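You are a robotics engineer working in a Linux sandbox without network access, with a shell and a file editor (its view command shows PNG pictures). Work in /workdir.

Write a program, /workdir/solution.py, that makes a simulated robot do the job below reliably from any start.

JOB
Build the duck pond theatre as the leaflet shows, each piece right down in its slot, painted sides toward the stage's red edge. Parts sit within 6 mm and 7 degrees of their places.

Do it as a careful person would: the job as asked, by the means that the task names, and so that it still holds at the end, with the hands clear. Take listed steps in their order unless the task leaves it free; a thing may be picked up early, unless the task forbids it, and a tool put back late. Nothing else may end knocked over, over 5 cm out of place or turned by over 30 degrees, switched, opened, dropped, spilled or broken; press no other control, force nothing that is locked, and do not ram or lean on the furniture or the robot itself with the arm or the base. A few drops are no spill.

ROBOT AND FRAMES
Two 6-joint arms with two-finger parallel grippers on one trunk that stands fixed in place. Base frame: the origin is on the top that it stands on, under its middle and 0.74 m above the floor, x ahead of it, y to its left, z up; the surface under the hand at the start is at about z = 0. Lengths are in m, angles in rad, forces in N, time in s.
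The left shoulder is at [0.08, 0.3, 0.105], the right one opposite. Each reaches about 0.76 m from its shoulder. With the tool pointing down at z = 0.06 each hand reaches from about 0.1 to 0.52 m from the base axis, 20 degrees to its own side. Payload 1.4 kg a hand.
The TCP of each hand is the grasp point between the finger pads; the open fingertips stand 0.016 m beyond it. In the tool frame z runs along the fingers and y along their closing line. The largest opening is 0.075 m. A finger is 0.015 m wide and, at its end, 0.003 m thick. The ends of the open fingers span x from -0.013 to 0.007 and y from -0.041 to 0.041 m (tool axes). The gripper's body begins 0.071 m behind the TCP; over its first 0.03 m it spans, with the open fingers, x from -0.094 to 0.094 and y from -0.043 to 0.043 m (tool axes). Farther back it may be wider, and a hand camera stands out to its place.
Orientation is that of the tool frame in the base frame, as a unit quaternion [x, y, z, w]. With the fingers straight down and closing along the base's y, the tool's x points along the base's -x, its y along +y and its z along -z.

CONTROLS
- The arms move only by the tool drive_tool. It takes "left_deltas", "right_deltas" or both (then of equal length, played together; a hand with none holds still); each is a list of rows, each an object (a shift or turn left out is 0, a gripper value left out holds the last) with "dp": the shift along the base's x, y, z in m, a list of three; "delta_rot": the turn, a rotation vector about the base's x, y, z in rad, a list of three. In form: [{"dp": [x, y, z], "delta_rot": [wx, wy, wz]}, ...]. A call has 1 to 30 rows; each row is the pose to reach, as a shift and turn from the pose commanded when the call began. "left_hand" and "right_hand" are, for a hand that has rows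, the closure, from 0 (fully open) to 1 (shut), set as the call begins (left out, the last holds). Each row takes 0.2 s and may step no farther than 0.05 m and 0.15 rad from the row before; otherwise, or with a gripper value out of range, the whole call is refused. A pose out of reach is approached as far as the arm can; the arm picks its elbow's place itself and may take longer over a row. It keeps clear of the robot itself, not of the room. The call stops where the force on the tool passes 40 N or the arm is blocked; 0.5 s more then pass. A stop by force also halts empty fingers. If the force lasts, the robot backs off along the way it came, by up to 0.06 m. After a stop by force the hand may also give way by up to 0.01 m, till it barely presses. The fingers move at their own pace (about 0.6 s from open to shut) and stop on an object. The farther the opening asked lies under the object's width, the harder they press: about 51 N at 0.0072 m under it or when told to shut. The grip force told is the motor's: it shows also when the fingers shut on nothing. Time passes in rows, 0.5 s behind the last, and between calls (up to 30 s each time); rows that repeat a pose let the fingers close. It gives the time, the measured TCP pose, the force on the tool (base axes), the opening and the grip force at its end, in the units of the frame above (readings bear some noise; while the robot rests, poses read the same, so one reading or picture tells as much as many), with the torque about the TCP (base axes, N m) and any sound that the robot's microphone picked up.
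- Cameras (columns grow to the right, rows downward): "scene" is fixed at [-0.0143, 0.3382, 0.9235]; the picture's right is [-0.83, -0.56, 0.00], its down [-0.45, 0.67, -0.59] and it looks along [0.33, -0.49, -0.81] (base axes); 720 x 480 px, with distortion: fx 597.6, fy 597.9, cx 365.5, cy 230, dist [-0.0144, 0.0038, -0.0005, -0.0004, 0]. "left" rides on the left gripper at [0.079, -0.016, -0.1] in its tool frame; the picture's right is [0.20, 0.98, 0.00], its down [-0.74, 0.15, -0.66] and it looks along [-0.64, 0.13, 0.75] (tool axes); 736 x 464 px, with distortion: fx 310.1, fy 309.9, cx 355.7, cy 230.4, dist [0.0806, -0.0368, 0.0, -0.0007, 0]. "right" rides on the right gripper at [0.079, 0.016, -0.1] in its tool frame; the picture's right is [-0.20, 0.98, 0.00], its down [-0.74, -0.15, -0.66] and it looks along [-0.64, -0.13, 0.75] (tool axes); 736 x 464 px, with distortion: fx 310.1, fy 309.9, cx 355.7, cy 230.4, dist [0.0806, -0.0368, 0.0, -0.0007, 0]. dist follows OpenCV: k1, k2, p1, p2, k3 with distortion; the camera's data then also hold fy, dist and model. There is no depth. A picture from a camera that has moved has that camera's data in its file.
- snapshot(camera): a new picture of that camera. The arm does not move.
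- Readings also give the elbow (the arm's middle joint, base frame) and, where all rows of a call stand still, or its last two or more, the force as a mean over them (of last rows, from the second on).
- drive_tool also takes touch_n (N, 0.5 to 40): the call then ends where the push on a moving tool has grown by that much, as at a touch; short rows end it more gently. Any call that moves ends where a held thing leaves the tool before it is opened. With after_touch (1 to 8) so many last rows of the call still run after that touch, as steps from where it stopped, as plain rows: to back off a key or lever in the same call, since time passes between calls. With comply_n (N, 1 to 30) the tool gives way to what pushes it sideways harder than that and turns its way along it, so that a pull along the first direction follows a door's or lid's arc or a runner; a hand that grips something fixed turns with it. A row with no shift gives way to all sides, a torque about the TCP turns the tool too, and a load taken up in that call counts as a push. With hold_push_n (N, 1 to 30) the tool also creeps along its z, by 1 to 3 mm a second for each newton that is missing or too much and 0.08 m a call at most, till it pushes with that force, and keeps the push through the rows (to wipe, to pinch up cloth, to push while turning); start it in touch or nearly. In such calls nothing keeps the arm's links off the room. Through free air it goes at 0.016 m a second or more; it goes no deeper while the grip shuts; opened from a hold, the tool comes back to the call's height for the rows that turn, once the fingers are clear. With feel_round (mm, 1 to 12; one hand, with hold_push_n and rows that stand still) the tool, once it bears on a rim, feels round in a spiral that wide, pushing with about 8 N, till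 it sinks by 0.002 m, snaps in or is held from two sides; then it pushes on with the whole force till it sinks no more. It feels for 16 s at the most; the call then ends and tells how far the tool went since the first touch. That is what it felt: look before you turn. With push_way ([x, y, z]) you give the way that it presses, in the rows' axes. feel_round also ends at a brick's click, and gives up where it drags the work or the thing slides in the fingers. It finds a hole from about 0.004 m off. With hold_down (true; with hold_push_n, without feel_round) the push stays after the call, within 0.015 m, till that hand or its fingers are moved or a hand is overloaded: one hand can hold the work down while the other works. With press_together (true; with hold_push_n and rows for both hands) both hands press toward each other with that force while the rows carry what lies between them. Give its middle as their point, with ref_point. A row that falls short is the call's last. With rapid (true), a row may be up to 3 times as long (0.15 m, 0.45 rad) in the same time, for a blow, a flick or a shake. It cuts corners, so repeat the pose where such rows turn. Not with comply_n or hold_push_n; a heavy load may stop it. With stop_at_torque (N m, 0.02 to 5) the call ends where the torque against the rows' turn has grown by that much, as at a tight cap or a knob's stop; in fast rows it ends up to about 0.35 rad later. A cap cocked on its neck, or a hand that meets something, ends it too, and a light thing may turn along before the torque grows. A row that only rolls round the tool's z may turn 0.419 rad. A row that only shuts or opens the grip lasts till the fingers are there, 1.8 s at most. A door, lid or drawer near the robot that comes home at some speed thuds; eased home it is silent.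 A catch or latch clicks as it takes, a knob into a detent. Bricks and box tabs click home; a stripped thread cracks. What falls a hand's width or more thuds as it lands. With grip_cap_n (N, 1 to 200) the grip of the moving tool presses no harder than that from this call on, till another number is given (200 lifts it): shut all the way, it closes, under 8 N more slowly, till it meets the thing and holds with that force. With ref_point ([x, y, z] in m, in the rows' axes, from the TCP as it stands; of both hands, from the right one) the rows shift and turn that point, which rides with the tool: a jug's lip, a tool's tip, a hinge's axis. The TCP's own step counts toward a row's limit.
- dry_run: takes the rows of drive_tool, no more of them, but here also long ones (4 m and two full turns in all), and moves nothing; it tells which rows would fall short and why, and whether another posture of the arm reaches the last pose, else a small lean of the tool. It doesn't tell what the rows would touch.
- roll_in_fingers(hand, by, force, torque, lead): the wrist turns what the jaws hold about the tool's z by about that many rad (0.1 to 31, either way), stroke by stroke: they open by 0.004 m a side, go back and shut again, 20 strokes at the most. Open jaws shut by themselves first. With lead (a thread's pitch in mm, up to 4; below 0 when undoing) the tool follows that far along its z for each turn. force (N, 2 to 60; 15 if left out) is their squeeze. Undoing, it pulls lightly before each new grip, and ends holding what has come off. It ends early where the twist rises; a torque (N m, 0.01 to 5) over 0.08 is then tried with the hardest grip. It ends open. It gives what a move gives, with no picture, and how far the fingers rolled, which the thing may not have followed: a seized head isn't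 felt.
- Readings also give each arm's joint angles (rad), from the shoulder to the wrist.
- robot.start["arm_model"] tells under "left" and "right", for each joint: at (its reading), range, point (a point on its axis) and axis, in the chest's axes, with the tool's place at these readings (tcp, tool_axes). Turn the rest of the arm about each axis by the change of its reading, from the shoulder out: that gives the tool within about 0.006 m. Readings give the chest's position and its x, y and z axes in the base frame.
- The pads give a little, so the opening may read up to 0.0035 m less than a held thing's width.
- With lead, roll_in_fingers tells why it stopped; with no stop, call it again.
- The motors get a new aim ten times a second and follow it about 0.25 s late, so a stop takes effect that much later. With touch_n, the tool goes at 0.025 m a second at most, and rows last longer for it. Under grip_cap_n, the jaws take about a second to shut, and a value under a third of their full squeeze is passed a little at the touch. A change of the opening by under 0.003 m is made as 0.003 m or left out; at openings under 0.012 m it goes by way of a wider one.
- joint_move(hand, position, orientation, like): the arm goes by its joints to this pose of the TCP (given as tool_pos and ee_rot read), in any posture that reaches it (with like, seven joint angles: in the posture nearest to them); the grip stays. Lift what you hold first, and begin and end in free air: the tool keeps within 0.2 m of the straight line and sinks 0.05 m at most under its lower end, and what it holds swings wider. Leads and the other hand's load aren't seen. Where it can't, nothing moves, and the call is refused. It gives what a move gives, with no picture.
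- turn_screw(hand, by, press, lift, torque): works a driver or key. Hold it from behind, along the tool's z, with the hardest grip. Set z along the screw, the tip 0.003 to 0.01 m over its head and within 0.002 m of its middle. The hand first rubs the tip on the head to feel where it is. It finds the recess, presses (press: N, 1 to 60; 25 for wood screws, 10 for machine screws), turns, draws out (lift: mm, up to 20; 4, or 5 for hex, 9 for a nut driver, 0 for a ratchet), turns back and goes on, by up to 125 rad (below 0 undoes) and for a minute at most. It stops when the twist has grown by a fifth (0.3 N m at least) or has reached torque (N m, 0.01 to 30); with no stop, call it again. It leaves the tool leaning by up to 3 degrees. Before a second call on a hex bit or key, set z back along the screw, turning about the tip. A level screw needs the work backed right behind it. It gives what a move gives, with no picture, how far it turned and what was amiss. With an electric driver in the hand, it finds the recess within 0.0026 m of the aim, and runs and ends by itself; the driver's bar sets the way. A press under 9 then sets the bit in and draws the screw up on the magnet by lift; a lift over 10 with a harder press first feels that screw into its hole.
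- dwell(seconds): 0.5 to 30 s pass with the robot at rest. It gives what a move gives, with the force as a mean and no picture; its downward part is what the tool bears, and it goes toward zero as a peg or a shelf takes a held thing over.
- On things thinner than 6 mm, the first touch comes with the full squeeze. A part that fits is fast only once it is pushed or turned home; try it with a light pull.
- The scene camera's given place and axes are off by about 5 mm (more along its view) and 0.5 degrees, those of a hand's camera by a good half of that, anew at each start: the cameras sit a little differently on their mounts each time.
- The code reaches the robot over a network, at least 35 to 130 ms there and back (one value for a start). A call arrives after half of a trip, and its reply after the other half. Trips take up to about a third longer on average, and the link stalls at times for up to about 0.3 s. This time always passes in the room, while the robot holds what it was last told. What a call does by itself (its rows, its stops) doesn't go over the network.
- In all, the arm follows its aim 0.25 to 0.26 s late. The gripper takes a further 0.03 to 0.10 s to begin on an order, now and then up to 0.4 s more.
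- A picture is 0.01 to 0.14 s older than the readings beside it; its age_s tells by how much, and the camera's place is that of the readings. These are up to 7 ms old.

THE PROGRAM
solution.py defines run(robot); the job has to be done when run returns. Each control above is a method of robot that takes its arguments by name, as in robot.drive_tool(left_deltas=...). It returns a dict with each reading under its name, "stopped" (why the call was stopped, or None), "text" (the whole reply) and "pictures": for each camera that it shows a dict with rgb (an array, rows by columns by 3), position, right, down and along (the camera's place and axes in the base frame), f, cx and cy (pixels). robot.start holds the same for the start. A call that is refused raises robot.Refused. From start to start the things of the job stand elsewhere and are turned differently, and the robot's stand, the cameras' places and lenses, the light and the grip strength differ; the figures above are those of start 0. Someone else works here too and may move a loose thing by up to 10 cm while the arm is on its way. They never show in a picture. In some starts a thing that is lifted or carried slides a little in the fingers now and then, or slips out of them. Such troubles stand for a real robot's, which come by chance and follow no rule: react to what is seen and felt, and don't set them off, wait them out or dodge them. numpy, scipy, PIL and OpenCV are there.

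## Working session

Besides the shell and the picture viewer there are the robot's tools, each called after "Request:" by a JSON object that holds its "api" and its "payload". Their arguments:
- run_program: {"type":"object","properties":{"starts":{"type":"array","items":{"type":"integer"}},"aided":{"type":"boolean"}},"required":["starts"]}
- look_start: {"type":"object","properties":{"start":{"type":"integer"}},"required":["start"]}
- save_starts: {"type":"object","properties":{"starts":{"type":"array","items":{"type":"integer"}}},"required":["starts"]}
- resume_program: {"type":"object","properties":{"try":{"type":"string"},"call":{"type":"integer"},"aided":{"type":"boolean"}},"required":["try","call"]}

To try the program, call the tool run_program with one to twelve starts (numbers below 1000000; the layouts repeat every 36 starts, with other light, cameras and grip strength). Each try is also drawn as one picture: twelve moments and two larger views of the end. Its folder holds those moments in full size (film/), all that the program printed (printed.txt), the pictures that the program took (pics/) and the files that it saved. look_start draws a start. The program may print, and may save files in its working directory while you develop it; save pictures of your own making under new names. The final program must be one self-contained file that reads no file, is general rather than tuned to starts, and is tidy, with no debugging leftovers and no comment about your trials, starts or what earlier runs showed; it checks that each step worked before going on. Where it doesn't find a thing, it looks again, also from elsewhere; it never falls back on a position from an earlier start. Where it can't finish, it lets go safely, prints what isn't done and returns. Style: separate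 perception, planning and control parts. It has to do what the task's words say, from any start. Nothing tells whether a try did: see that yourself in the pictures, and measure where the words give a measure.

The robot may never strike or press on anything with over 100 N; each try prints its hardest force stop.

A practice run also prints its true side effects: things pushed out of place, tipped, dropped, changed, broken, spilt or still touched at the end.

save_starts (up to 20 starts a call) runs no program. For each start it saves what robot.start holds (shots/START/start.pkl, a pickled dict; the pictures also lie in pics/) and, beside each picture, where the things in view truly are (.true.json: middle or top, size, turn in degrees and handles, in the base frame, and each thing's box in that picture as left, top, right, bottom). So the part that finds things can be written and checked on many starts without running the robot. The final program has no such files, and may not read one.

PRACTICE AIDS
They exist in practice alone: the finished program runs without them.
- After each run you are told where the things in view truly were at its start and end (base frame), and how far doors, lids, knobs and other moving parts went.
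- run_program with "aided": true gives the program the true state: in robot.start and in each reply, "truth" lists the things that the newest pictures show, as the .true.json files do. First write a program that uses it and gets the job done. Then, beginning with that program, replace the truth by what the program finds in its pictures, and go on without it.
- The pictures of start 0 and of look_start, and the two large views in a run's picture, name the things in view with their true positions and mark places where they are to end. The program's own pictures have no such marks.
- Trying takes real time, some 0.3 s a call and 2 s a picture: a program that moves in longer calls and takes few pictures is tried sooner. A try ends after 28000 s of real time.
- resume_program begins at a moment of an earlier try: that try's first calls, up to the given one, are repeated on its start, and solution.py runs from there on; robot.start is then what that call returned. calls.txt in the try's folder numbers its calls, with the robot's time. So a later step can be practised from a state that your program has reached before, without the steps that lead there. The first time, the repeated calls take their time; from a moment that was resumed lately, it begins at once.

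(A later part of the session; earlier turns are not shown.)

```bash
cd /workdir; cat src/p9_job.py
```

```text
# ======================================================================================
# The job
# ======================================================================================


class Builder:
    PARKED = np.array([-0.75, -0.35, 1.45, 1.1, 1.57, 0.0])
    MOST_STEPS = 24
    ROUGHLY = np.diag([1, 1, 0.5, 0.05, 0.05, 0.05])
    FEELERS = np.array([(0, 0), (0, 0), (1, 0), (-1, 0), (0, 1.3), (0, -1.3)]) * MM
    # For the left hand, and mirrored for the right: at which spot of the board, from which side, from how far.
    FIRST_LOOKS = (((0.03, 0.12), (-0.3, 0.2), 0.33), ((0, 0), (0, 1), 0.25), ((0.03, 0.2), (-0.8, -0.3), 0.25))

    def __init__(self, robot):
        self.robot, self.world = robot, World()
        self.belief, self.eyes = self.world.belief, Eyes(robot, self.world)
        self.arms = {hand: Arm(robot, hand, self.belief) for hand in HANDS}
        self.rng, self.misses = np.random.default_rng(1), collections.Counter()

    # Moving about

    def space(self, hand, **options):
        held = self.world.held_by(hand)
        return Space(self.world, hand, self.arms[hand].gap, held, held and self.belief[held.name], **options)

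    def nearest_empty_hand(self, y):
        hands = [hand for hand in HANDS if not self.world.held_by(hand)]
        return min(hands, key=lambda hand: abs(self.belief.stand(hand)[1, 3] + CHAINS[hand].foot[1] - y))

    def go(self, hand, q):
        if q is None or np.isnan(q).any():
            raise Trouble("the %s arm does not reach" % hand)
        arm, space = self.arms[hand], self.space(hand)
        path = Router(space, self.belief.joints(hand), q, self.rng).route()
        if path is None:
            raise Trouble("no free path for the %s arm" % hand)
        arm.travel(space, path)
        if arm.adrift and space.clearance(q[None])[0] > 0.02:
            arm.anchor()

    def park(self, hand):
        if np.abs(self.belief.joints(hand) - self.PARKED).max() > 0.15:
            self.go(hand, self.PARKED)

    def withdraw(self, hand, space):
        """Draws open fingers off what is between them."""
        arm, space.LEAST_MARGIN = self.arms[hand], 0.01
        out = space.way_out(arm.tool)[0]
        arm.glide(shifted(arm.tool, -0.035 * arm.tool[:3, 2] if out is None else out))

    # Looking

    def look(self, camera, *pieces):
        """Looks again where the stage is not as it should be: the arm may have swung, or the board been pushed.
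        A hand sees what it holds edge on, so the other one is asked when that seems to have slid."""
        board, stage, held = self.world.board, self.world.stage, self.world.held_by(camera)
        for again in range(3):
            if again:
                self.belief.note(self.robot.dwell(seconds=0.5))
                self.eyes.follow_board()
            view = self.eyes.view(camera)
            sight = self.eyes.examine(view, *pieces)
            if held in view.jolts:
                self.belief.loosen(held.name, self.world.jolt(held))
                self.look(other(camera), *pieces)
            if sight.get(stage, sight.get(board, True)) and (again or stage not in view.jolts):
                return sight
            SAY("fixture missed", sight.get(board), sight.get(stage))
        if stage in sight:
            stage.lost = True
            raise Trouble("the stage is not where it was")
        return sight

    def watch(self, hand, points, facing, pieces=(), space=None, **options):
        """Moves a hand to where it sees the points, and looks."""
        self.go(hand, choose_view(self.world, space or self.space(hand), hand, points, facing, self.rng, **options))
        return self.look(hand, *pieces)

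    def survey(self, hand, pieces, distance=0.24):
        """Looks at the theatre from one side to see how these pieces stand. Tells of each whether it was there."""
        self.park(other(hand))
        points = np.vstack([piece.outline(40 // len(pieces) + 3) for piece in pieces])
        self.watch(hand, points, (-0.9, -CHAINS[hand].side, 1), distance=distance, room=0.03)
        view, sight = self.eyes.last_view, {}
        for piece in pieces:
            self.belief.renew(piece.name, World.IN_SLOT if piece.part.hangs else World.TIPPED)
        for piece in pieces:
            joined = self.world.bearers(piece) + self.world.riders(piece)
            sight[piece] = self.eyes.examine(view, piece, *joined).get(piece)
        SAY("survey", *["%s:%s/%.0f" % (p.name[:8], sight[p], 1000 * turn_vector(self.belief[p.name])[1]) for p in pieces])
        return sight

    def verify(self, piece):
        """Surveys a built-in piece closely from both sides; it is lost if it should show and does not."""
        sights = [self.survey(hand, [piece], 0.18)[piece] for hand in HANDS]
        piece.lost = False in sights and True not in sights

    def review(self, hand, pieces):
        for piece, seen in self.survey(hand, pieces).items():
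            if seen is False:
                self.verify(piece)

    def locate(self, thing, views=()):
        """Finds a thing wherever it is: from above, then where it seems to be or last was, then all over the table,
        till it is plain in two pictures of the hands' cameras and the last one has changed nothing."""
        patch = np.array(list(itertools.product((-0.07, 0, 0.07), (-0.1, 0, 0.1), [0.01])))
        table = itertools.product((0.14, -0.04, -0.2), (-0.25, 0, 0.25), [0])
        spots = itertools.cycle([thing.middle * (1, 1, 0), *table])
        views, size = collections.deque(views, 7), np.linalg.norm(thing.shape.high - thing.shape.low)
        if thing.lost and not views:
            for hand in HANDS:
                self.park(hand)
            views.append(self.eyes.follow_board())
        for side in np.resize((0.7, -0.7, 0), 14):
            before, plain = thing.outline(40), self.eyes.find(views, thing) if views else []
            SAY("locate", thing.name, len(views), len(plain), thing.middle * 1000, turn_vector(thing.pose) * 57.3)
            if sum(view.camera in HANDS for view in plain) >= 2 and np.abs(thing.outline(40) - before).max() < 0.004:
                return
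            points = patch + next(spots) if thing.lost else thing.outline(40)
            hand = self.nearest_empty_hand(points[:, 1].mean() + 0.2 * side)
            self.park(other(hand))
            distance = 0.26 if thing.lost else np.clip(size, 0.17, 0.26)
            self.watch(hand, points, (-0.7, side, 1), distance=distance, room=0.03)
            views.append(self.eyes.last_view)
        thing.lost = True
        raise Trouble("the %s is not to be found" % thing.name)

    def find_kit(self):
        """Finds the board and parks the arms. Where the fixed camera does not show it, the hands look from above."""
        found = self.eyes.find_board("scene")
        for hand, arm in self.arms.items():
            arm.anchor()
            self.eyes.calibrate_mount(hand)
            arm.glide(shifted(arm.tool, 0.03 * UP), 0.02)
            self.park(hand)
        for hand in HANDS:
            if not found:
                spots = self.world.stage.outline(20)
                self.go(hand, choose_view(self.world, self.space(hand), hand, spots, UP, self.rng, 0.36, 0.039))
                found = self.eyes.find_board(hand)
                self.park(hand)
        if not found:
            raise Trouble("the kit is not in sight")

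    def prepare(self):
        """Finds the board and the leaflet, learns the errors of the arms and cameras, and finds what lies loose."""
        self.find_kit()
        staged, views = self.look("scene").get(self.world.stage), [self.eyes.last_view]
        self.eyes.find(views, self.world.leaflet)
        if not staged:
            self.locate(self.world.stage)
        for hand, arm in self.arms.items():
            side = -CHAINS[hand].side
            for (x, y), (u, v), distance in self.FIRST_LOOKS:
                spots = np.array(list(itertools.product((-0.08, 0, 0.08), (-0.1, 0, 0.1), [0.03]))) + (x, side * y, 0)
                self.watch(hand, spots, (u, side * v, 1), distance=distance, room=0.039)
                views.append(self.eyes.last_view)
                if arm.gap > 0.05:
                    arm.grip(0.014, 5)
                    self.eyes.calibrate_mount(hand)
            self.park(hand)
        self.eyes.find(views, self.world.leaflet)
        SAY("leaflet", self.world.leaflet.lost, self.world.leaflet.pose[:3, 3] * 1000)
        for piece in filter(self.world.is_loose, self.world.pieces.values()):
            self.locate(piece, views)

    def feel(self, piece):
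        """Makes sure by the gap between the fingers that the piece is still there."""
        hand = self.world.holder(piece)
        if self.arms[hand].gap < 0.0015:
            self.world.suppose(piece, pose(piece.middle * (1, 1, 0), piece.rests[0]), 0.05)
            piece.lost = True
            raise Trouble("the %s has slipped out of the %s hand" % (piece.name, hand))

    def watch_held(self, piece, facing, heading):
        """Looks at a held piece with the other hand's camera; at its seat too, if it heads there by these angles."""
        hand = other(self.world.holder(piece))
        space, points = self.space(hand), self.world.landmarks(piece) if heading else piece.outline(40)
        for q in heading:
            space.beside(q)
        distance = max(0.15, 0.75 * np.ptp(points, axis=0).max())
        near = (piece, *self.world.bearers(piece))
        return self.watch(hand, points, piece.pose[:3, :3] @ facing, near, space, distance=distance).get(piece)

    def check_grip(self, piece, heading=()):
        """Finds how the piece sits in its hand now."""
        for slide, facing in ((0.006, (-1, 0, 0.5)), (0.012, (-1, 0, 1.2)), (0.015, (1, 0, 1))):
            self.feel(piece)
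            self.belief.let_slip(piece.name, spread(slide, 0, slide, 0, 10 * slide, 0))
            seen = self.watch_held(piece, facing, heading)
            if seen or (slide > 0.01 and self.eyes.find_swung(self.eyes.last_view, piece)):
                self.look(self.world.holder(piece), piece, *self.world.bearers(piece))
                return
        raise Trouble("the %s is not to be seen in the hand" % piece.name)

    def look_both(self, piece):
        """Tells whether the piece is where it is thought to be, or None if neither camera can tell.
        The camera of a hand that holds it has the worse view."""
        near = (piece, *self.world.bearers(piece))
        hands = sorted(HANDS, key=lambda hand: hand == self.world.holder(piece))
        sights = [self.look(hand, *near).get(piece) for hand in hands]
        return next((seen for seen in sights if seen is not None), None)

    # Taking

    def reach(self, piece, grasp):
        """Brings the open fingers round the piece; round the edges of a lying one, down to what it lies on.
        From so near a piece may match poorly, so one that was found again twice from afar is trusted."""
        hand, arm = grasp.hand, self.arms[grasp.hand]
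        SAY("grasp", piece.name, grasp.hand, grasp.tool[:3, 2], carry(grasp.tool, PINCH) * 1000, grasp.width)
        if abs(arm.gap - grasp.open_gap) > 0.0025:
            arm.grip(grasp.open_gap)
        space, planned = self.space(hand), piece.pose
        space.LEAST_MARGIN = 0.02
        out = space.way_out(planned @ grasp.tool)[0]
        if out is None:
            raise Trouble("no way for the fingers to the %s" % piece.name)
        self.go(hand, space.solve(shifted(planned @ grasp.tool, out)))
        missing = self.look(hand, piece).get(piece) is False and self.misses[piece] < 2
        self.misses[piece] = self.misses[piece] + 1 if missing else 0
        if missing or np.linalg.norm(piece.pose[:3, 3] - planned[:3, 3]) > 0.012:
            piece.lost = missing and not self.world.holder(piece)
            raise Trouble("the %s is not where it was" % piece.name)
        weights = np.diag([0.5, 1, 0.5, 0.03, 0.03, 0.03]) @ np.kron(np.eye(2), arm.tool[:3, :3].T)
        arm.settle(shifted(grasp.aim(piece.pose, planned), out), weights, 0.002, 2)
        arm.glide(grasp.aim(piece.pose, planned))
        self.look(hand, piece)
        if np.linalg.norm(difference(arm.tool, grasp.aim(piece.pose, planned))[:3]) > 0.02:
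            raise Trouble("the fingers have caught on their way to the %s" % piece.name)
        arm.settle(grasp.aim(piece.pose, planned), weights, 0.0012, 3)
        if not grasp.by_faces:
            arm.glide(shifted(arm.tool, -(self.space(hand, without=[piece]).depth(arm.tool) + 0.006) * UP), 0.002)

    def close_on(self, piece, grasp):
        arm = self.arms[grasp.hand]
        self.reach(piece, grasp)
        arm.grip(0, 6 if grasp.by_faces else 9, 200 if grasp.by_faces else 20)
        SAY("shut", difference(arm.tool, piece.pose @ grasp.tool), arm.gap, grasp.width)
        if abs(arm.gap + 0.001 - grasp.width) > (0.003 if grasp.by_faces else 0.008) or arm.gap < 0.0015:
            raise Trouble("the fingers have missed the %s" % piece.name)

    def steady(self, piece):
        """Stands a piece that leans in its slot upright, between fingers that all but close."""
        grasp = choose_steadying(self.world, piece)
        if grasp is None:
            raise Trouble("no way to stand the %s upright" % piece.name)
        arm = self.arms[grasp.hand]
        self.park(other(grasp.hand))
        self.reach(piece, grasp)
        arm.grip(grasp.width + 0.002, 6)
        arm.grip(grasp.open_gap - 0.01)
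        self.belief.reset(piece.name, World.TIPPED, piece.part.seat, "stage")
        self.withdraw(grasp.hand, self.space(grasp.hand))

    def shove(self, piece, grasp, shift):
        """Pushes a lying piece sideways with one of the open fingers."""
        arm, slack = self.arms[grasp.hand], 0.9 * Grasp.OPENING * unit(shift)
        self.park(other(grasp.hand))
        self.reach(piece, grasp)
        arm.glide(shifted(arm.tool, shift + slack - 0.005 * UP), 0.002)
        SAY("shoved", difference(arm.tool, piece.pose @ grasp.tool), shift * 1000)
        self.world.suppose(piece, shifted(piece.pose, shift), 0.005)
        arm.glide(shifted(arm.tool, 0.03 * UP - slack))

    def drag(self, piece, grasp, shift):
        """Draws a lying piece along by its edges, and lets go."""
        arm = self.arms[grasp.hand]
        self.park(other(grasp.hand))
        self.close_on(piece, grasp)
        arm.glide(shifted(arm.tool, 0.002 * UP), 0.002)
        arm.glide(shifted(arm.tool, shift), 0.005)
        arm.grip(grasp.open_gap, 6)
        self.world.suppose(piece, shifted(piece.pose, shift), 0.005)
        self.withdraw(grasp.hand, self.space(grasp.hand))

    def take(self, piece, grasp):
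        arm = self.arms[grasp.hand]
        self.park(other(grasp.hand))
        self.close_on(piece, grasp)
        self.belief.loosen(piece.name, World.IN_SLOT)
        self.belief.hand_over(piece.name, grasp.hand)
        lifted = shifted(arm.tool, (piece.part.gate + 0.008) * UP)
        arm.glide(lifted, 0.003)
< truncated lines 284-286 >
....belief.loosen("board", spread(0.0002, 0.0002, 0, 0, 0, 0.0005))
        self.belief.lay_flat(piece.name, *grasp.plane)
        if not grasp.by_faces:
            self.belief.let_slip(piece.name, spread(0.002, 0.001, 0.003, 0.06, 0.04, 0.06))
        self.belief.let_slip(piece.name, spread(0.002, 0, 0.002, 0, 0.02, 0))
        self.feel(piece)
        self.look(grasp.hand, piece)
        SAY("grip", difference(self.belief[piece.name], inverse(grasp.tool)))

    def pass_on(self, piece, grasp):
        giver = self.arms[other(grasp.hand)]
        self.park(grasp.hand)
        self.go(giver.hand, grasp.offer)
        self.check_grip(piece)
        self.close_on(piece, grasp)
        self.feel(piece)
        self.belief.hand_over(piece.name, grasp.hand)
        giver.grip(giver.gap + Grasp.OPENING + 0.001)
        self.belief.lay_flat(piece.name, *grasp.plane)
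        self.withdraw(giver.hand, self.space(giver.hand))
        self.park(giver.hand)

    # Setting in

    def tool_for(self, piece, height, offset=0.0, seat=None):
        seat = self.world.goal(piece) if seat is None else seat
        return seat @ piece.part.way_in(height, offset) @ inverse(self.belief[piece.name])

    def bring(self, piece):
        """Carries the piece to the roomiest height from which it can sink straight to its seat.
        Tells some joint angles on the way down."""
        hand, part = self.world.holder(piece), piece.part
        space, yielding = self.space(hand, alone=True), self.space(hand, alone=True).near_seat(piece)
        space.LEAST_MARGIN = yielding.LEAST_MARGIN = 0.02
        heights = part.gate + np.arange(0.006, 0.06, 0.004)
        q = space.solve(np.array([self.tool_for(piece, height, part.offset) for height in heights]))
        passable = np.minimum.accumulate(yielding.clearance(q)) > -0.002
        room = np.where(passable, np.minimum(space.clearance(q), 0.022), -1)
        self.park(other(hand))
        self.go(hand, q[np.argmax(room - 1e-4 * np.arange(len(q)))])
        return [angles for angles in (q[0], space.solve(self.tool_for(piece, 0))) if np.isfinite(angles).all()]

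    def look_in_hand(self, piece, slip):
        """Looks with both cameras at a held piece that may have slid this far, and at what is to bear it."""
        self.feel(piece)
        self.belief.let_slip(piece.name, spread(np.array([1, 0.12, 1, 3, 10, 3]) * slip))
        for bearer in self.world.bearers(piece):
            self.belief.loosen(bearer.name, World.TIPPED / 4 if piece.part.hangs else 400 * slip * World.IN_SLOT)
        return self.look_both(piece)

    def line_up(self, piece, feeler):
        """Sets the piece's tip on the arc that leads through its gate. Tells how far the shoulder has to turn."""
        arm, part = self.arms[self.world.holder(piece)], piece.part
        tip = pose((0, 0, -part.gate))
        for trims in range(9):
            point = self.belief[piece.name] @ tip
            rate = arm.rates(point)[:, 1]
            way = rate / -rate[2]
            entry = shifted(self.world.goal(piece) @ part.way_in(part.gate - 0.001, part.offset) @ tip, (*feeler, 0))
            aim = nudged(entry, -0.006 * way)
            miss = difference(arm.tool @ point, aim)
            weights = np.diag([1, 0.8, 0.25 if miss[2] < 0 else 0.1, max(0.02, 0.3 * part.span),
                               0.028 if part.lean[0] else 0.015, max(0.015, part.span)])
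            weights[:, 2] += weights @ (way * (1, 1, 0, 1, 1, 1))
            if np.linalg.norm(weights @ miss) < 0.0006 + 0.00005 * trims or trims == 8:
                SAY("lined", miss, trims, way * MM ** 0)
                return max(miss[2] + 0.011, 0.005) / -rate[2]
            arm.trim(aim, weights, point)
            self.look(arm.hand, piece, *self.world.bearers(piece))

    def pass_gate(self, piece, heading):
        """Lines the piece up over its gate and lets it plunge through. Where it catches, lifts it and aims anew,
        also with a look from the side."""
        arm, gate, offset = self.arms[self.world.holder(piece)], piece.part.gate, piece.part.offset
        for attempt, feeler in enumerate(self.FEELERS):
            arm.settle(self.tool_for(piece, gate + 0.006, offset), self.ROUGHLY, 0.004, 1)
            if attempt == 1:
                self.belief.let_slip(piece.name, spread(0.001, 0.0002, 0.001, 0.005, 0.01, 0.003))
                self.look(other(arm.hand), piece, *self.world.bearers(piece))
                self.watch_held(piece, (-1, CHAINS[arm.hand].side, 0.7), heading)
            if not self.look_in_hand(piece, 0.001):
                raise Trouble("the %s has moved in the fingers" % piece.name)
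            arm.plunge(self.line_up(piece, feeler))
            SAY("plunged", self.world.offsets(piece).ravel(), attempt)
            if self.world.height(piece) > gate - 0.0035:
                arm.glide(self.tool_for(piece, gate - 0.007, offset), 0.003)
                SAY("pushed", self.world.offsets(piece).ravel())
            self.belief.loosen("stage", World.BRUSHED)
            if self.world.height(piece) < gate - 0.0035:
                return
            arm.glide(shifted(arm.tool, 0.007 * UP), 0.003)
            for bearer in self.world.bearers(piece):
                doubt = World.TIPPED if piece.part.hangs else World.IN_SLOT
                self.belief.reset(bearer.name, doubt, bearer.part.seat, "stage")
        raise Trouble("the %s does not go in" % piece.name)

    def hook_on(self, piece):
        """Brings the piece's front up to its bearer, so that the hook passes behind that on the way down."""
        arm, ready = self.arms[self.world.holder(piece)], False
        for press in np.array([0.3, 0.3, 0.8, 0.5, 1.2, 0.5, 1.5, 0.5]) * MM:
            arm.glide(self.tool_for(piece, 0.0105 if ready else 0.018, press), 0.002)
            self.look_in_hand(piece, 0.0005)
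            SAY("hook", ready, self.world.standoff(piece) * 1000, self.world.height(piece) * 1000, turn_vector(self.world.bearers(piece)[0].pose)[1])
            if self.world.standoff(piece) < -0.006:
                break
            if self.world.height(piece) < 0.0135:
                return
            ready = self.world.standoff(piece) > -0.0011
        raise Trouble("the %s does not hook on" % piece.name)

    def sink_in_notch(self, piece):
        """Lets a hooked piece plunge into its notch. It is never lifted far, for its hook would draw the bearer out."""
        arm, lean = self.arms[self.world.holder(piece)], piece.part.lean[0]
        for attempt, feeler in enumerate(np.array([0, 0, 1, -1, 1.8, -1.8]) * MM):
            seat = pose(self.world.leaning(piece, lean)[:3, 3], self.world.goal(piece)[:3, :3])
            if attempt or np.linalg.norm((self.tool_for(piece, 0.0105, 0, seat) - arm.tool)[:3, 3]) > 0.004:
                arm.glide(self.tool_for(piece, 0.0105, 0, seat), 0.002)
            self.look_in_hand(piece, 0.0015)
            if self.world.standoff(piece) < -0.0045:
                raise Trouble("the %s's hook is not behind its bearer" % piece.name)
            for _ in range(3):
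                point, offsets = self.belief[piece.name], self.world.offsets(piece).mean(0)
                rate = arm.rates(point)[:, 1]
                miss = offsets[1] - (offsets[2] - NOTCH_DEPTH * MM) * rate[1] / rate[2] - feeler
                SAY("notch", offsets * 1000, miss * 1000, turn_vector(piece.pose)[1], turn_vector(self.world.bearers(piece)[0].pose)[1])
                if abs(miss) < 0.0005:
                    break
                arm.trim(shifted(arm.tool @ point, (0, -miss, 0)), np.diag([0.3, 1, 0.4, 0.02, 0.02, 0.01]), point)
                self.look(arm.hand, piece, *self.world.bearers(piece))
            arm.plunge(max(self.world.height(piece) + 0.001, 0.005) / -rate[2])
            SAY("plunged", self.world.offsets(piece).ravel(), attempt)
            if self.world.height(piece) < 0.0055:
                return

    def set_in(self, piece):
        hand, bearers = self.world.holder(piece), self.world.bearers(piece)
        arm = self.arms[hand]
        heading = self.bring(piece)
        self.check_grip(piece, heading)
        if not can_set_in(self.world, piece):
            return
        self.pass_gate(piece, heading)
        if piece.part.hangs:
            self.hook_on(piece)
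            self.sink_in_notch(piece)
            upright = shifted(self.world.leaning(piece, 0.005), self.world.offsets(piece).mean(0) * (0, 1, 0))
            arm.glide(upright @ inverse(self.belief[piece.name]), 0.002)
            self.belief.reset(bearers[0].name, World.TIPPED, bearers[0].part.seat, "stage")
        else:
            arm.glide(self.tool_for(piece, 0), 0.003)
        seen = self.look_in_hand(piece, 0.002)
        SAY("sunk", self.world.offsets(piece).ravel(), seen, turn_vector(piece.pose)[1])
        if piece.part.hangs:
            home = self.world.standoff(piece) > -0.0045
        else:
            home = self.world.is_seated(piece, piece.part.gate - 0.003)
        if seen is False or not home:
            raise Trouble("the %s is not down in its seat" % piece.name)
        self.belief.hand_over(piece.name, piece.part.carrier)
        arm.grip(thickness(piece) + Grasp.RELEASE)
        self.withdraw(hand, self.space(hand).near_seat(piece))
        self.belief.loosen("stage", World.BRUSHED)
        self.belief.loosen(piece.name, spread(0.001, 0.001, 0.003, 0.02, 0.03, 0.01))
        for bearer in bearers:
            self.belief.loosen(bearer.name, World.IN_SLOT)
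        self.look_both(piece)
        SAY("left", self.world.offsets(piece).ravel(), turn_vector(piece.pose)[1])
        self.review(other(hand), self.world.touchy(piece))

    def put_down(self, piece):
        """Lays a piece that cannot be built in on the table."""
        hand = self.world.holder(piece)
        arm, space = self.arms[hand], self.space(hand)
        tool = choose_rest(space, self.rng)
        self.go(hand, None if tool is None else space.solve(tool))
        arm.glide(shifted(tool, -0.022 * UP), 0.003)
        self.belief.hand_over(piece.name, None)
        arm.grip(arm.gap + 0.03, 6)
        self.withdraw(hand, self.space(hand))

    # The whole

    def come_clear(self):
        """After a step has failed: lifts what is held out of its slot and draws empty hands back."""
        for arm in self.arms.values():
            arm.back_off()
        for hand, arm in sorted(self.arms.items(), key=lambda item: bool(self.world.held_by(item[0]))):
            space = self.space(hand)
            space.LEAST_MARGIN = 0
            if self.world.held_by(hand):
                room = space.clearance(space.line(arm.tool, 0.04 * UP))
                arm.glide(shifted(arm.tool, 0.004 * np.argmax(np.minimum(room, 0.006)) * UP), 0.003)
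            elif space.clearance(self.belief.joints(hand)[None])[0] < 0.006:
                arm.grip(arm.gap + 0.006)
                self.withdraw(hand, self.space(hand))

    def attempt(self, step, *arguments, tries=1):
        """Does a step, and comes clear each time that it fails or has no solution. Tells whether it worked."""
        for _ in range(tries):
            try:
                step(*arguments)
                return True
            except (Trouble, self.robot.Refused, ValueError) as trouble:
                print("A step failed:", trouble)
                if step != self.come_clear:
                    self.attempt(self.come_clear, tries=2)
        return False

    def pick_up(self, piece):
        """Takes a piece. One that has to be taken by its edges may first be slid for a better hold."""
        grasp = choose_grasp(self.world, piece, self.rng)
        if self.world.is_loose(piece) and not (grasp and (grasp.by_faces or bites_well(self.world, piece, grasp))):
            if shove := choose_shove(self.world, piece, self.rng):
                return self.shove(piece, *shove)
        if grasp is None:
            raise Trouble("no way to grasp the %s" % piece.name)
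        shift = None if grasp.by_faces else choose_drag(self.world, piece, grasp)
        return self.take(piece, grasp) if shift is None else self.drag(piece, grasp, shift)

    def change_hands(self, piece):
        """Where the other hand finds no way to take the piece, looks at it anew, and at last lays it down."""
        for _ in range(3):
            if grasp := choose_grasp(self.world, piece, self.rng):
                return self.pass_on(piece, grasp)
            self.check_grip(piece)
        return self.put_down(piece)

    def advance(self, piece):
        """Does the next thing that the piece needs."""
        world = self.world
        if world.stage.lost:
            self.locate(world.stage)
        if world.holder(piece):
            self.feel(piece)
            return self.set_in(piece) if can_set_in(world, piece) else self.change_hands(piece)
        if world.is_built_in(piece):
            self.verify(piece)
        if piece.lost or world.is_loose(piece):
            self.locate(piece)
        if world.is_done(piece):
            return None
        if world.is_built_in(piece) and world.is_seated(piece):
            leaner = world.bearers(piece)[0] if piece.part.hangs else piece
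            self.steady(leaner)
            return self.review(self.rng.choice(HANDS), world.touchy(leaner))
        return self.pick_up(piece)

    def inspect(self):
        for hand in HANDS:
            self.review(hand, list(filter(self.world.is_built_in, self.world.pieces.values())))

    def start_afresh(self, piece):
        """Lays the piece down if it is held, to be found and taken anew; else looks for the whole kit again."""
        if self.world.holder(piece):
            return self.put_down(piece)
        for hand in HANDS:
            self.park(hand)
        return self.prepare()

    def build(self):
        """Builds the pieces in, and mends what a last look from both sides finds amiss.
        Where one step after another fails, it starts afresh."""
        steps, failures = collections.Counter(), 0
        while unfinished := self.world.unfinished():
            piece = unfinished[0]
            steps[piece] += 1
            if steps[piece] > self.MOST_STEPS:
                return
            STEP(self, piece)
            step = self.start_afresh if failures % 6 == 5 else self.advance
            failures = 0 if self.attempt(step, piece) else failures + 1
            if not self.world.unfinished():
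                self.attempt(self.inspect, tries=2)

    def finish(self):
        for piece in filter(self.world.holder, self.world.pieces.values()):
            self.put_down(piece)
        for hand in HANDS:
            self.park(hand)


def run(robot):
    builder = Builder(robot)
    if builder.attempt(builder.prepare, tries=3):
        builder.build()
    builder.attempt(builder.finish, tries=3)
    unfinished = [piece.name for piece in builder.world.unfinished()]
    print("Not done: " + ", ".join(unfinished) if unfinished else "The theatre is built.")
```

```bash
cd /workdir; cat src/p6_eyes.py
```

```text
# ======================================================================================
# Perception: the world as seen
# ======================================================================================


class Thing(Body):
    """A loose body, known to the belief by its name. Left to itself it rests with one of these leans."""

    def __init__(self, name, shape, leans, part=None):
        super().__init__(shape, np.eye(4))
        self.name, self.part, self.rests, self.lost = name, part, about(1, leans), False

    @property
    def middle(self):
        return carry(self.pose, (self.shape.low + self.shape.high) / 2)

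    def outline(self, count):
        """So many points on its edges, in the board's frame."""
        return carry(self.pose, self.shape.some(count))


class World:
    """The board, the stage, the pieces and the room, in the board's frame."""
    IN_SLOT = spread(0.0002, 0.0005, 0.0002, 0.003, 0.012, 0.008)
    TIPPED = spread(0.0002, 0.0005, 0.0004, 0.003, 0.04, 0.008)
    BRUSHED = spread(0.0006, 0.0006, 0, 0, 0, 0.004)

    def __init__(self):
        self.belief, kit = Belief(), kit_list()
        self.board, self.trunk = Thing("board", board_shape(), [0]), Body(trunk_shape(), np.eye(4))
        self.rooms = {lost: Body(room_shape(lost), np.eye(4)) for lost in (False, True)}
        self.stage = Thing("stage", stage_shape(kit), [0])
        self.leaflet = Thing("leaflet", leaflet_shape(), [LEAFLET_LEAN])
        self.pieces = {part.name: Thing(part.name, part.shape, [np.pi / 2, -np.pi / 2] + [0] * part.stands, part)
                       for part in kit}
        self.things = [self.stage, self.leaflet, *self.pieces.values()]
        self.belief.reset("stage", 4 * self.BRUSHED, np.eye(4))
        self.belief.reset("leaflet", self.BRUSHED, pose((0.24, 0, 0), self.leaflet.rests[0]))
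        self.leaflet.lost = True
        for part in kit:
            self.belief.reset(part.name, self.IN_SLOT + (4 * self.BRUSHED if part.rests_on else 0), part.rack)

    def update(self):
        self.trunk.pose = inverse(self.belief["board"])
        for thing in self.things:
            thing.pose = self.belief.where(thing.name)

    def bodies(self):
        self.update()
        return [self.board] + [thing for thing in self.things if not thing.lost]

    def obstacles(self):
        """A lost thing counts where it was last thought to be."""
        self.update()
        return [self.rooms[self.leaflet.lost], self.trunk, self.board] + self.things

    def is_loose(self, thing):
        """Whether it is neither held nor in a slot."""
        racked = (thing.part and not thing.part.stands
                  and (np.abs(difference(thing.pose, thing.part.rack)) < [0.008] * 3 + [0.15] * 3).all())
        return not racked and self.belief.carriers[thing.name] is None

    def vagueness(self, thing, shift):
        """The covariance of a loose thing whose points are about so far off."""
        size, tilts = np.linalg.norm(thing.shape.high - thing.shape.low), thing.part is not None
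        levers = np.linalg.norm((thing.shape.high - thing.shape.low) * (1 - np.eye(3)), axis=1)
        turns = spread(0, 0, 0, *(2 * shift / levers))
        axes = block_diag(np.eye(3), thing.pose[:3, :3])
        covariance = spread(shift, shift, 0.4 * shift * tilts, 0, 0, 2 * shift / size) + tilts * axes @ turns @ axes.T
        return swung(covariance, thing.pose[:3, 3] - thing.middle)

    def is_built_in(self, body):
        return body in self.pieces.values() and not body.lost and "stage" in self.belief.lineage(body.name)

    def touchy(self, piece):
        """The piece and those built in that tip at a touch."""
        return [each for each in self.pieces.values()
                if self.is_built_in(each) and (each is piece or each.shape.high[2] > 0.1 or each.part.rests_on)]

    def leaning(self, piece, lean):
        """The piece's seat when it, or what bears it, leans forward by this angle in the stage."""
        foot = pose((piece.part.seat[0, 3], 0, STAGE_TOP * MM))
        return self.belief.where("stage") @ foot @ pose(rotation=about(1, -lean)) @ inverse(foot) @ piece.part.seat

    def giving_way(self, body, piece, play):
        """The body as it stands once a hand at the piece's seat has brushed it aside in its slot."""
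        side = np.sign(piece.part.seat[0, 3] - body.part.seat[0, 3]) if self.is_built_in(body) else 0
        return Body(body.shape, self.leaning(body, side * play)) if side else body

    def holder(self, piece):
        return self.belief.carriers[piece.name] if self.belief.carriers[piece.name] in HANDS else None

    def is_pinched(self, piece):
        """Whether a hand holds it by its faces."""
        return self.holder(piece) and abs(self.belief[piece.name][1, 0]) > 0.7

    def is_possible(self, thing):
        """Whether it can be at its pose: not in the place of another piece, which may look the same,
        and between the fingers if it is held."""
        others = [piece for piece in self.pieces.values() if piece is not thing and not piece.lost]
        if any(np.linalg.norm(piece.middle - thing.middle) < 0.008 for piece in others):
            return False
        hand = self.holder(thing)
        return not hand or thing.shape.distance(carry(inverse(thing.pose) @ self.belief.tool(hand), PAD)).min() < 0.01

    def held_by(self, hand):
        return next((piece for piece in self.pieces.values() if self.holder(piece) == hand), None)

    def bearers(self, piece):
        return [self.pieces[name] for name in piece.part.rests_on]

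    def riders(self, piece):
        return [rider for rider in self.pieces.values()
                if self.belief.carriers[rider.name] == piece.name and not rider.lost]

    def goal(self, piece):
        """Where the piece belongs, given how the stage and the pieces that are to bear it stand now."""
        seat = piece.part.seat
        goal, bearers = self.belief.where("stage") @ seat, self.bearers(piece)
        places = [self.belief.where(bearer.name) @ inverse(bearer.part.seat) for bearer in bearers]
        if len(bearers) == 1:
            return pose((*(places[0] @ seat)[:2, 3], goal[2, 3]), goal[:3, :3])
        if len(bearers) == 2:
            ends = [carry(place, (*bearer.part.seat[:2, 3], seat[2, 3])) for place, bearer in zip(places, bearers)]
            across = ends[0] - ends[1]
            return pose((*np.mean(ends, 0)[:2], goal[2, 3]), about(2, np.arctan2(-across[0], across[1])))
        return goal

    def usual_places(self, thing):
        if thing is self.leaflet:
            return [pose((0.235, y, 0), thing.rests[0]) for y in np.arange(-0.12, 0.121, 0.02)]
        return [thing.pose] + ([thing.part.rack, self.goal(thing)] if thing.part else [])

    def suppose(self, thing, frame, doubt):
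        """Takes a thing to be at a pose in the board's frame; a loose one within about this distance."""
        self.belief.reset(thing.name, self.TIPPED, frame)
        if thing.part and self.is_seated(thing):
            carrier = thing.part.carrier
            self.belief.reset(thing.name, self.TIPPED, inverse(self.belief.frame(carrier)) @ frame, carrier)
        self.update()
        if self.is_loose(thing):
            self.belief.renew(thing.name, self.vagueness(thing, doubt))

    def offsets(self, piece):
        """How far the two ends of the piece's tabs are from where they belong."""
        ends = np.array([(0, 1, 0), (0, -1, 0)]) * piece.part.span
        return carry(self.belief.where(piece.name), ends) - carry(self.goal(piece), ends)

    def standoff(self, piece):
        """How far a piece that is to hang on its bearer is behind that, at the tip of its hook."""
        on_bearer = inverse(self.belief.where(piece.part.rests_on[0])) @ self.belief.where(piece.name)
        return carry(on_bearer, (0, 0, -HOOK_LENGTH * MM))[0]

    def landmarks(self, piece):
        """What a camera should see while the piece goes in: the piece here and in its seat, and the ends of that."""
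        span, drop = piece.part.span, 0.03 * bool(piece.part.rests_on)
        across, heights = np.add.outer((-span, span), (-0.005, 0.005)).ravel(), np.array([2, 4, 6, 8]) * MM - drop
        ends = itertools.product([-0.012], across, heights)
        return np.vstack([piece.outline(15), carry(self.goal(piece), np.vstack([piece.shape.some(20), *ends]))])

    def height(self, piece):
        return self.offsets(piece)[:, 2].max()

    def is_seated(self, piece, height=0.002):
        slant = np.linalg.norm(difference(self.belief.where(piece.name), self.goal(piece))[3:])
        return (np.abs(self.offsets(piece)) < (0.003, 0.003, height)).all() and slant < 0.11

    def overhang(self, piece):
        """How far leaning has taken the middle of a seated piece from its place."""
        middle = (piece.shape.low + piece.shape.high) / 2
        return abs(carry(inverse(self.leaning(piece, 0)) @ self.belief.where(piece.name), middle)[0] - middle[0])

    def is_done(self, piece):
        return self.is_built_in(piece) and self.is_seated(piece) and self.overhang(piece) < 0.0048

    def unfinished(self):
        """The pieces that are not yet right: a held one first, then in the leaflet's order."""
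        self.update()
        pieces = [piece for piece in self.pieces.values() if not self.is_done(piece)]
        return sorted(pieces, key=lambda piece: not self.holder(piece))

    def jolt(self, thing):
        """The covariance of the jump that a thing makes when it slides in the fingers or is knocked."""
        if self.holder(thing):
            return self.belief.slip(thing.name, spread(0.005, 0, 0.005, 0, 0.07, 0))
        if self.is_loose(thing):
            return self.vagueness(thing, 0.005)
        return spread(0.0005, 0.001, 0.004, 0.04, 0.03, 0.01)

    def arm_balls(self, hand, q=None, gap=None):
        """The balls that fill an arm, as it stands or at other joint angles."""
        q = self.belief.joints(hand) if q is None else q
        return carry(self.belief.stand(hand), CHAINS[hand].balls(q, gap or self.belief.gaps[hand]))

    def read_balls(self, hand, q, gap=None):
        """The same balls in the base frame, where the robot takes them to be from its readings."""
        return CHAINS[hand].balls(q - self.belief.joint_errors(hand, q, np.zeros(6)), gap or self.belief.gaps[hand])


Finding = collections.namedtuple("Finding", "merit pose plain")


class Eyes:
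    """Takes pictures and corrects the belief by them."""
    CAMERA_NOISE = spread([0.0001] * 3, [0.0007] * 3)
    PIECE_NOISE = spread([0.00008] * 3, [0.0008] * 3)
    FAIR, LEAD = 0.45, 4

    def __init__(self, robot, world):
        self.robot, self.world, self.belief = robot, world, world.belief
        self.rng, self.last_view = np.random.default_rng(0), None

    def view(self, camera):
        view = View(self.robot.snapshot(camera=camera)["pictures"][camera])
        view.camera, view.jolts, self.last_view = camera, {}, view
        return view

    def place(self, view):
        """Gives the view its camera's pose and marks what the arms hide."""
        view.pose, view.fingers = self.belief.where(view.camera), []
        view.cover[:] = np.inf
        for hand, chain in CHAINS.items():
            solid = np.ones(len(chain.radii), bool)
            if view.camera != "scene":
                solid[:len(chain.hand)] = chain.hand[:, 2] < (-0.05 if hand == view.camera else -0.04)
                view.fingers += finger_bodies(self.belief.tool(hand), self.belief.gaps[hand])
            balls = self.world.arm_balls(hand)
            solid &= np.linalg.norm(balls - view.pose[:3, 3], axis=1) > chain.radii + 0.03
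            view.cover_with(balls[solid], chain.radii[solid] + (0.005 if hand == view.camera else 0.008))

    def fit(self, view, targets, jolts):
        """Fits the targets to a view, allowing that some of them have made jumps of these sizes."""
        self.place(view)
        scene, things = self.world.bodies(), [target for target in targets if target is not self.world.board]
        rates = self.belief.rates([view.camera] + [thing.name for thing in things])
        covariance = self.belief.covariance.copy()
        for thing, size in jolts.items():
            block = self.belief.blocks[thing.name]
            covariance[block, block] += size ** 2 * self.world.jolt(thing)
        prior = rates @ covariance @ rates.T + block_diag(self.CAMERA_NOISE, *[self.PIECE_NOISE] * len(things))
        fit = Fit([view], targets, scene, [view, *things], prior)
        fit.hunt(self.rng)
        fit.refine().reject([thing for thing in things if not self.world.is_possible(thing)])
        fit.evidence, fit.supports = (covariance, rates, prior), {target: fit.support(target) for target in targets}
        fit.leads = {target: fit.lead(target) for target in targets}
        fit.merit = sum((count * share + 6) / (count + 12) for count, share in fit.supports.values())
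        for thing in jolts:
            cost = 0.05 + 4 / (fit.supports[thing][0] + 12) if self.world.holder(thing) else 0.2
            fit.merit -= cost if fit.leads[thing] > self.LEAD else np.inf
        fit.jolts = jolts
        REPORT(fit, 0)
        return fit

    def best_fit(self, view, targets):
        """The plain fit, or one in which targets that fit poorly have jumped, if they fit well then."""
        best = self.fit(view, targets, {})
        for target, size in itertools.product(sorted(targets, key=best.leads.get), (1, 2.5)):
            count, share = best.supports[target]
            loose = target is not self.world.board
            enough = 60 if target is self.world.stage else 20
            good = 0.85 if loose and self.world.holder(target) else 0.68
            if count > enough and share < good:
                jolts = {**best.jolts, target: size} if loose else best.jolts
                best = max(best, self.fit(view, targets, jolts), key=lambda fit: fit.merit)
        best.jolts and SAY("jolted", *[thing.name for thing in best.jolts])
        return best

    def take_in(self, fit):
        self.belief.covariance, fit.views[0].jolts = fit.evidence[0], fit.jolts
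        self.belief.absorb(*fit.evidence[1:], fit.root @ fit.state, fit.covariance())
        self.world.update()

    def examine(self, view, *things):
        """Corrects the belief by a picture, unless the camera itself seems out of place.
        Tells of each thing that shows clearly enough whether it was there."""
        board, stage = self.world.board, self.world.stage
        targets, sight = list(dict.fromkeys([board] + [stage] * (not stage.lost) + list(things))), {}
        while targets:
            best = self.best_fit(view, targets)
            seen = [target for target in targets if best.leads[target] > self.LEAD]
            anchored = board in seen or (stage in seen and stage not in best.jolts)
            if (board in sight or stage in sight) and not anchored:
                break
            missed = [target for target in targets if best.leads[target] < -self.LEAD * (8 if target is stage else 1)]
            if not missed:
                if seen:
                    self.take_in(best)
                sight.update(dict.fromkeys(seen, True))
                break
            worst = min(missed, key=lambda target: best.supports[target][1])
            sight[worst] = False
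            targets.remove(worst)
        self.place(view)
        self.world.update()
        return sight

    def follow_board(self):
        """Sees whether the board has been pushed, which only the fixed camera can tell from an error of its own.
        Tells its view."""
        view, board = self.view("scene"), self.world.board
        fits = (self.fit(view, [board], {board: size}) for size in (0.5, 1, 2, 3))
        best = max(fits, key=lambda fit: fit.merit - 0.04 * fit.jolts[board])
        if best.leads[board] > 5 * self.LEAD:
            self.take_in(best)
        self.examine(view)
        return view

    def find(self, views, thing):
        """Looks for a thing all over some pictures and at its usual places. Tells those in which it is plain."""
        def trial(frame, doubt):
            world.suppose(thing, frame, doubt)
            rates = self.belief.rates([thing.name])
            prior = rates @ self.belief.covariance @ rates.T + self.PIECE_NOISE
            fit = Fit(views, [thing], scene + [thing], [thing], prior)
            fit.hunt(self.rng)
            fit.refine().reject([] if world.is_possible(thing) else [thing])
            count, share = fit.support()
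            colours = finder.score(thing.pose[None])[0] if finder else 1
            SAY("proposal", thing.name, count, share, colours, thing.middle * 1000, turn_vector(thing.pose) * 57.3)
            plain = [view for view in views if fit.lead(view=view) > self.LEAD]
            return Finding(count * (share - self.FAIR) * np.clip(colours / 0.08, 0, 1), thing.pose, plain)

        world, last, thing.lost = self.world, thing.pose, True
        scene = [body for body in world.bodies() if not (thing is world.stage and world.is_built_in(body))]
        ground = Ground([world.board, world.stage][:1 + bool(thing.part)])
        finder = None if thing is world.leaflet else Finder(views, thing.shape, scene, ground, self.rng)
        proposals = finder.proposals(thing.rests, 0.06 * bool(thing.part), 4) if finder else []
        guesses = itertools.product(world.usual_places(thing) + proposals, (0.003, 0.007))
        best = max(itertools.starmap(trial, guesses), key=lambda finding: finding.merit)
        for doubt in (0.002, 0.004) * 3:
            best = max(best, trial(best.pose, doubt), key=lambda finding: finding.merit)
        thing.lost = best.merit < self.LEAD
        world.suppose(thing, last if thing.lost else best.pose, 0.002)
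        return [] if thing.lost else best.plain

    def find_swung(self, view, piece):
        """Looks for a held piece at all the angles that it may have swung to. Tells whether it was there."""
        def trial(angle):
            self.belief.reset(piece.name, World.IN_SLOT, pose(PINCH, about(1, angle)) @ pose(-PINCH) @ grip, hand)
            self.belief.let_slip(piece.name, spread(0.006, 0.001, 0.006, 0.04, 0.1, 0.04))
            return self.fit(view, [self.world.board, piece], {}).leads[piece]

        hand, grip = self.world.holder(piece), self.belief[piece.name]
        lead, angle = max((trial(angle), angle) for angle in np.linspace(-3, 3, 41))
        trial(angle if lead > self.LEAD else 0)
        SAY("swung", lead, angle)
        return self.examine(view, piece).get(piece)

    def calibrate_mount(self, hand):
        """Finds where the camera sits on the hand from the outline of the fingers."""
        view, name = self.view(hand), (hand, "mount")
        fingers, chain = finger_bodies(np.eye(4), self.belief.gaps[hand]), CHAINS[hand]
        prior = self.belief.doubt(name) + 4 * self.CAMERA_NOISE
        best = None
        for _ in range(3):
            view.pose = self.belief[name]
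            rear = chain.hand[:, 2] < -0.04
            view.cover_with(chain.hand_balls(self.belief.gaps[hand])[rear][:-7], chain.hand[rear, 3][:-7] + 0.01)
            fit = Fit([view], fingers, fingers, [view], prior)
            fit.hunt(self.rng)
            fit.refine()
            if best is None or fit.support()[1] > best.support()[1]:
                best = fit
            if best.support()[1] > 0.8:
                break
        REPORT(best, 0)
        if best.support()[1] > 0.55:
            rates = np.eye(len(self.belief.state))[self.belief.blocks[name]]
            self.belief.absorb(rates, prior, best.root @ best.state, best.covariance())
        return best.support()[1] > 0.55

    def find_board(self, camera):
        """Finds the board anywhere on the table: by its colours in the pictures of all cameras, then by its edges
        in the picture of this one."""
        views = {name: self.view(name) for name in ("scene", *HANDS)}
        self.belief.reset("scene", spread([0.006] * 3, [0.009] * 3), views["scene"].told)
        self.belief.reset("board", np.zeros((6, 6)), np.eye(4))
        for view in views.values():
            self.place(view)
        frame = Ground([self.world.board, self.world.stage]).seek(views.values())
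        SAY("board", frame[:3, 3] * 1000, turn_vector(frame)[2])
        self.belief.reset("board", spread(0.01, 0.01, 0.002, 0, 0, 0.025), frame)
        return self.examine(views[camera]).get(self.world.board, False)
```

```bash
cd /workdir; cat runs/035_start990028/calls.txt | cut -c1-130 | sed -n '150,260p'; ls runs/035_start990028/pics | grep png | tr '\n' ' '
```

```text
150 421.6 s drive_tool
151 421.8 s snapshot
152 426.9 s drive_tool
153 427.1 s snapshot
154 427.2 s snapshot
155 427.4 s snapshot
156 429.4 s joint_move
157 429.5 s snapshot
158 431.2 s drive_tool
159 432.7 s drive_tool
160 433.6 s joint_move
161 433.7 s snapshot
162 435.4 s drive_tool
163 436.9 s drive_tool
164 437.0 s snapshot
165 446.4 s drive_tool
166 448.3 s drive_tool
167 448.4 s snapshot
168 452.3 s drive_tool
169 452.4 s snapshot
170 456.5 s drive_tool
171 456.7 s snapshot
172 464.9 s drive_tool
173 465.8 s drive_tool
174 469.6 s drive_tool
175 469.7 s snapshot
176 476.0 s drive_tool
177 476.1 s snapshot
178 482.2 s drive_tool
179 482.4 s snapshot
180 486.0 s drive_tool
181 508.1 s drive_tool
182 511.7 s drive_tool
183 511.9 s snapshot
184 519.5 s drive_tool
185 521.5 s drive_tool
186 526.5 s drive_tool
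187 526.7 s snapshot
188 531.9 s drive_tool
189 539.8 s drive_tool
190 540.6 s drive_tool
191 540.8 s snapshot
192 548.6 s drive_tool
193 550.9 s drive_tool
194 556.6 s drive_tool
195 556.8 s snapshot
196 563.0 s drive_tool
197 570.7 s drive_tool
198 575.5 s drive_tool
199 575.6 s snapshot
200 583.2 s drive_tool
201 586.9 s drive_tool
202 591.0 s drive_tool
203 591.2 s snapshot
204 595.5 s drive_tool
205 603.2 s drive_tool
206 604.4 s drive_tool
207 604.5 s snapshot
208 612.1 s drive_tool
209 617.4 s drive_tool
210 621.3 s drive_tool
211 621.5 s snapshot
212 625.6 s drive_tool
213 633.4 s drive_tool
214 634.6 s drive_tool
215 634.8 s snapshot
216 642.6 s drive_tool
217 644.5 s drive_tool
218 648.4 s drive_tool
219 648.6 s snapshot
220 652.7 s drive_tool
221 652.8 s snapshot
222 653.0 s snapshot
223 653.1 s snapshot
224 654.8 s joint_move
225 655.0 s snapshot
226 656.6 s drive_tool
227 658.3 s drive_tool
228 659.1 s joint_move
229 659.3 s snapshot
230 660.9 s drive_tool
231 662.6 s drive_tool
232 662.7 s snapshot
233 671.0 s drive_tool
234 671.1 s snapshot
235 675.3 s drive_tool
236 675.4 s snapshot
237 679.8 s drive_tool
238 679.9 s snapshot
239 687.5 s drive_tool
240 688.4 s drive_tool
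241 693.7 s drive_tool
242 693.9 s snapshot
243 696.5 s drive_tool
244 696.6 s snapshot
245 699.9 s drive_tool
246 700.1 s snapshot
247 705.3 s drive_tool
248 726.4 s drive_tool
249 731.0 s drive_tool
250 731.2 s snapshot
251 739.1 s drive_tool
252 745.0 s drive_tool
253 750.6 s drive_tool
254 750.7 s snapshot
255 756.5 s drive_tool
256 764.1 s drive_tool
257 767.5 s drive_tool
258 767.6 s snapshot
259 775.4 s drive_tool
260 780.2 s drive_tool
000_left.png 000_right.png 000_scene.png 001_scene.png 002_left.png 003_right.png 005_left.png 011_right.png 015_scene.png 018_left.png 020_left.png 023_left.png 026_left.png 030_right.png 033_right.png 036_right.png 039_right.png 045_left.png 047_left.png 054_left.png 059_right.png 060_left.png 062_right.png 063_left.png 065_left.png 068_left.png 070_left.png 072_left.png 075_left.png 078_right.png 079_left.png 083_left.png 084_right.png 089_right.png 093_right.png 095_right.png 099_right.png 104_left.png 105_right.png 107_left.png 108_right.png 111_right.png 113_right.png 115_right.png 119_left.png 120_right.png 122_left.png 123_right.png 124_left.png 125_right.png 128_left.png 129_right.png 133_left.png 134_right.png 139_left.png 141_left.png 146_right.png 151_left.png 156_right.png 161_left.png 165_right.png 170_left.png 175_right.png 180_left.png 184_right.png 187_scene.png 188_left.png 189_right.png 191_left.png 195_right.png 198_scene.png 201_left.png 203_left.png 205_left.png 210_right.png 212_right.png 214_right.png 219_left.png 223_right.png 228_left.png 232_right.png 237_left.png 241_right.png 246_left.png 250_right.png 254_left.png 259_right.png 261_scene.png 262_left.png 263_right.png 265_left.png 269_right.png 272_scene.png 274_left.png 276_left.png 278_left.png 282_right.png 284_right.png 287_right.png 291_left.png 296_right.png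 300_left.png 305_right.png 309_left.png 313_right.png 318_left.png 322_right.png 326_left.png 331_right.png 333_scene.png 334_left.png 335_right.png 337_left.png 341_right.png 344_scene.png 347_left.png 349_left.png 351_left.png 355_right.png 357_right.png 359_right.png 364_left.png 368_right.png 373_left.png 377_right.png 381_left.png 385_right.png 390_left.png 394_right.png 
```

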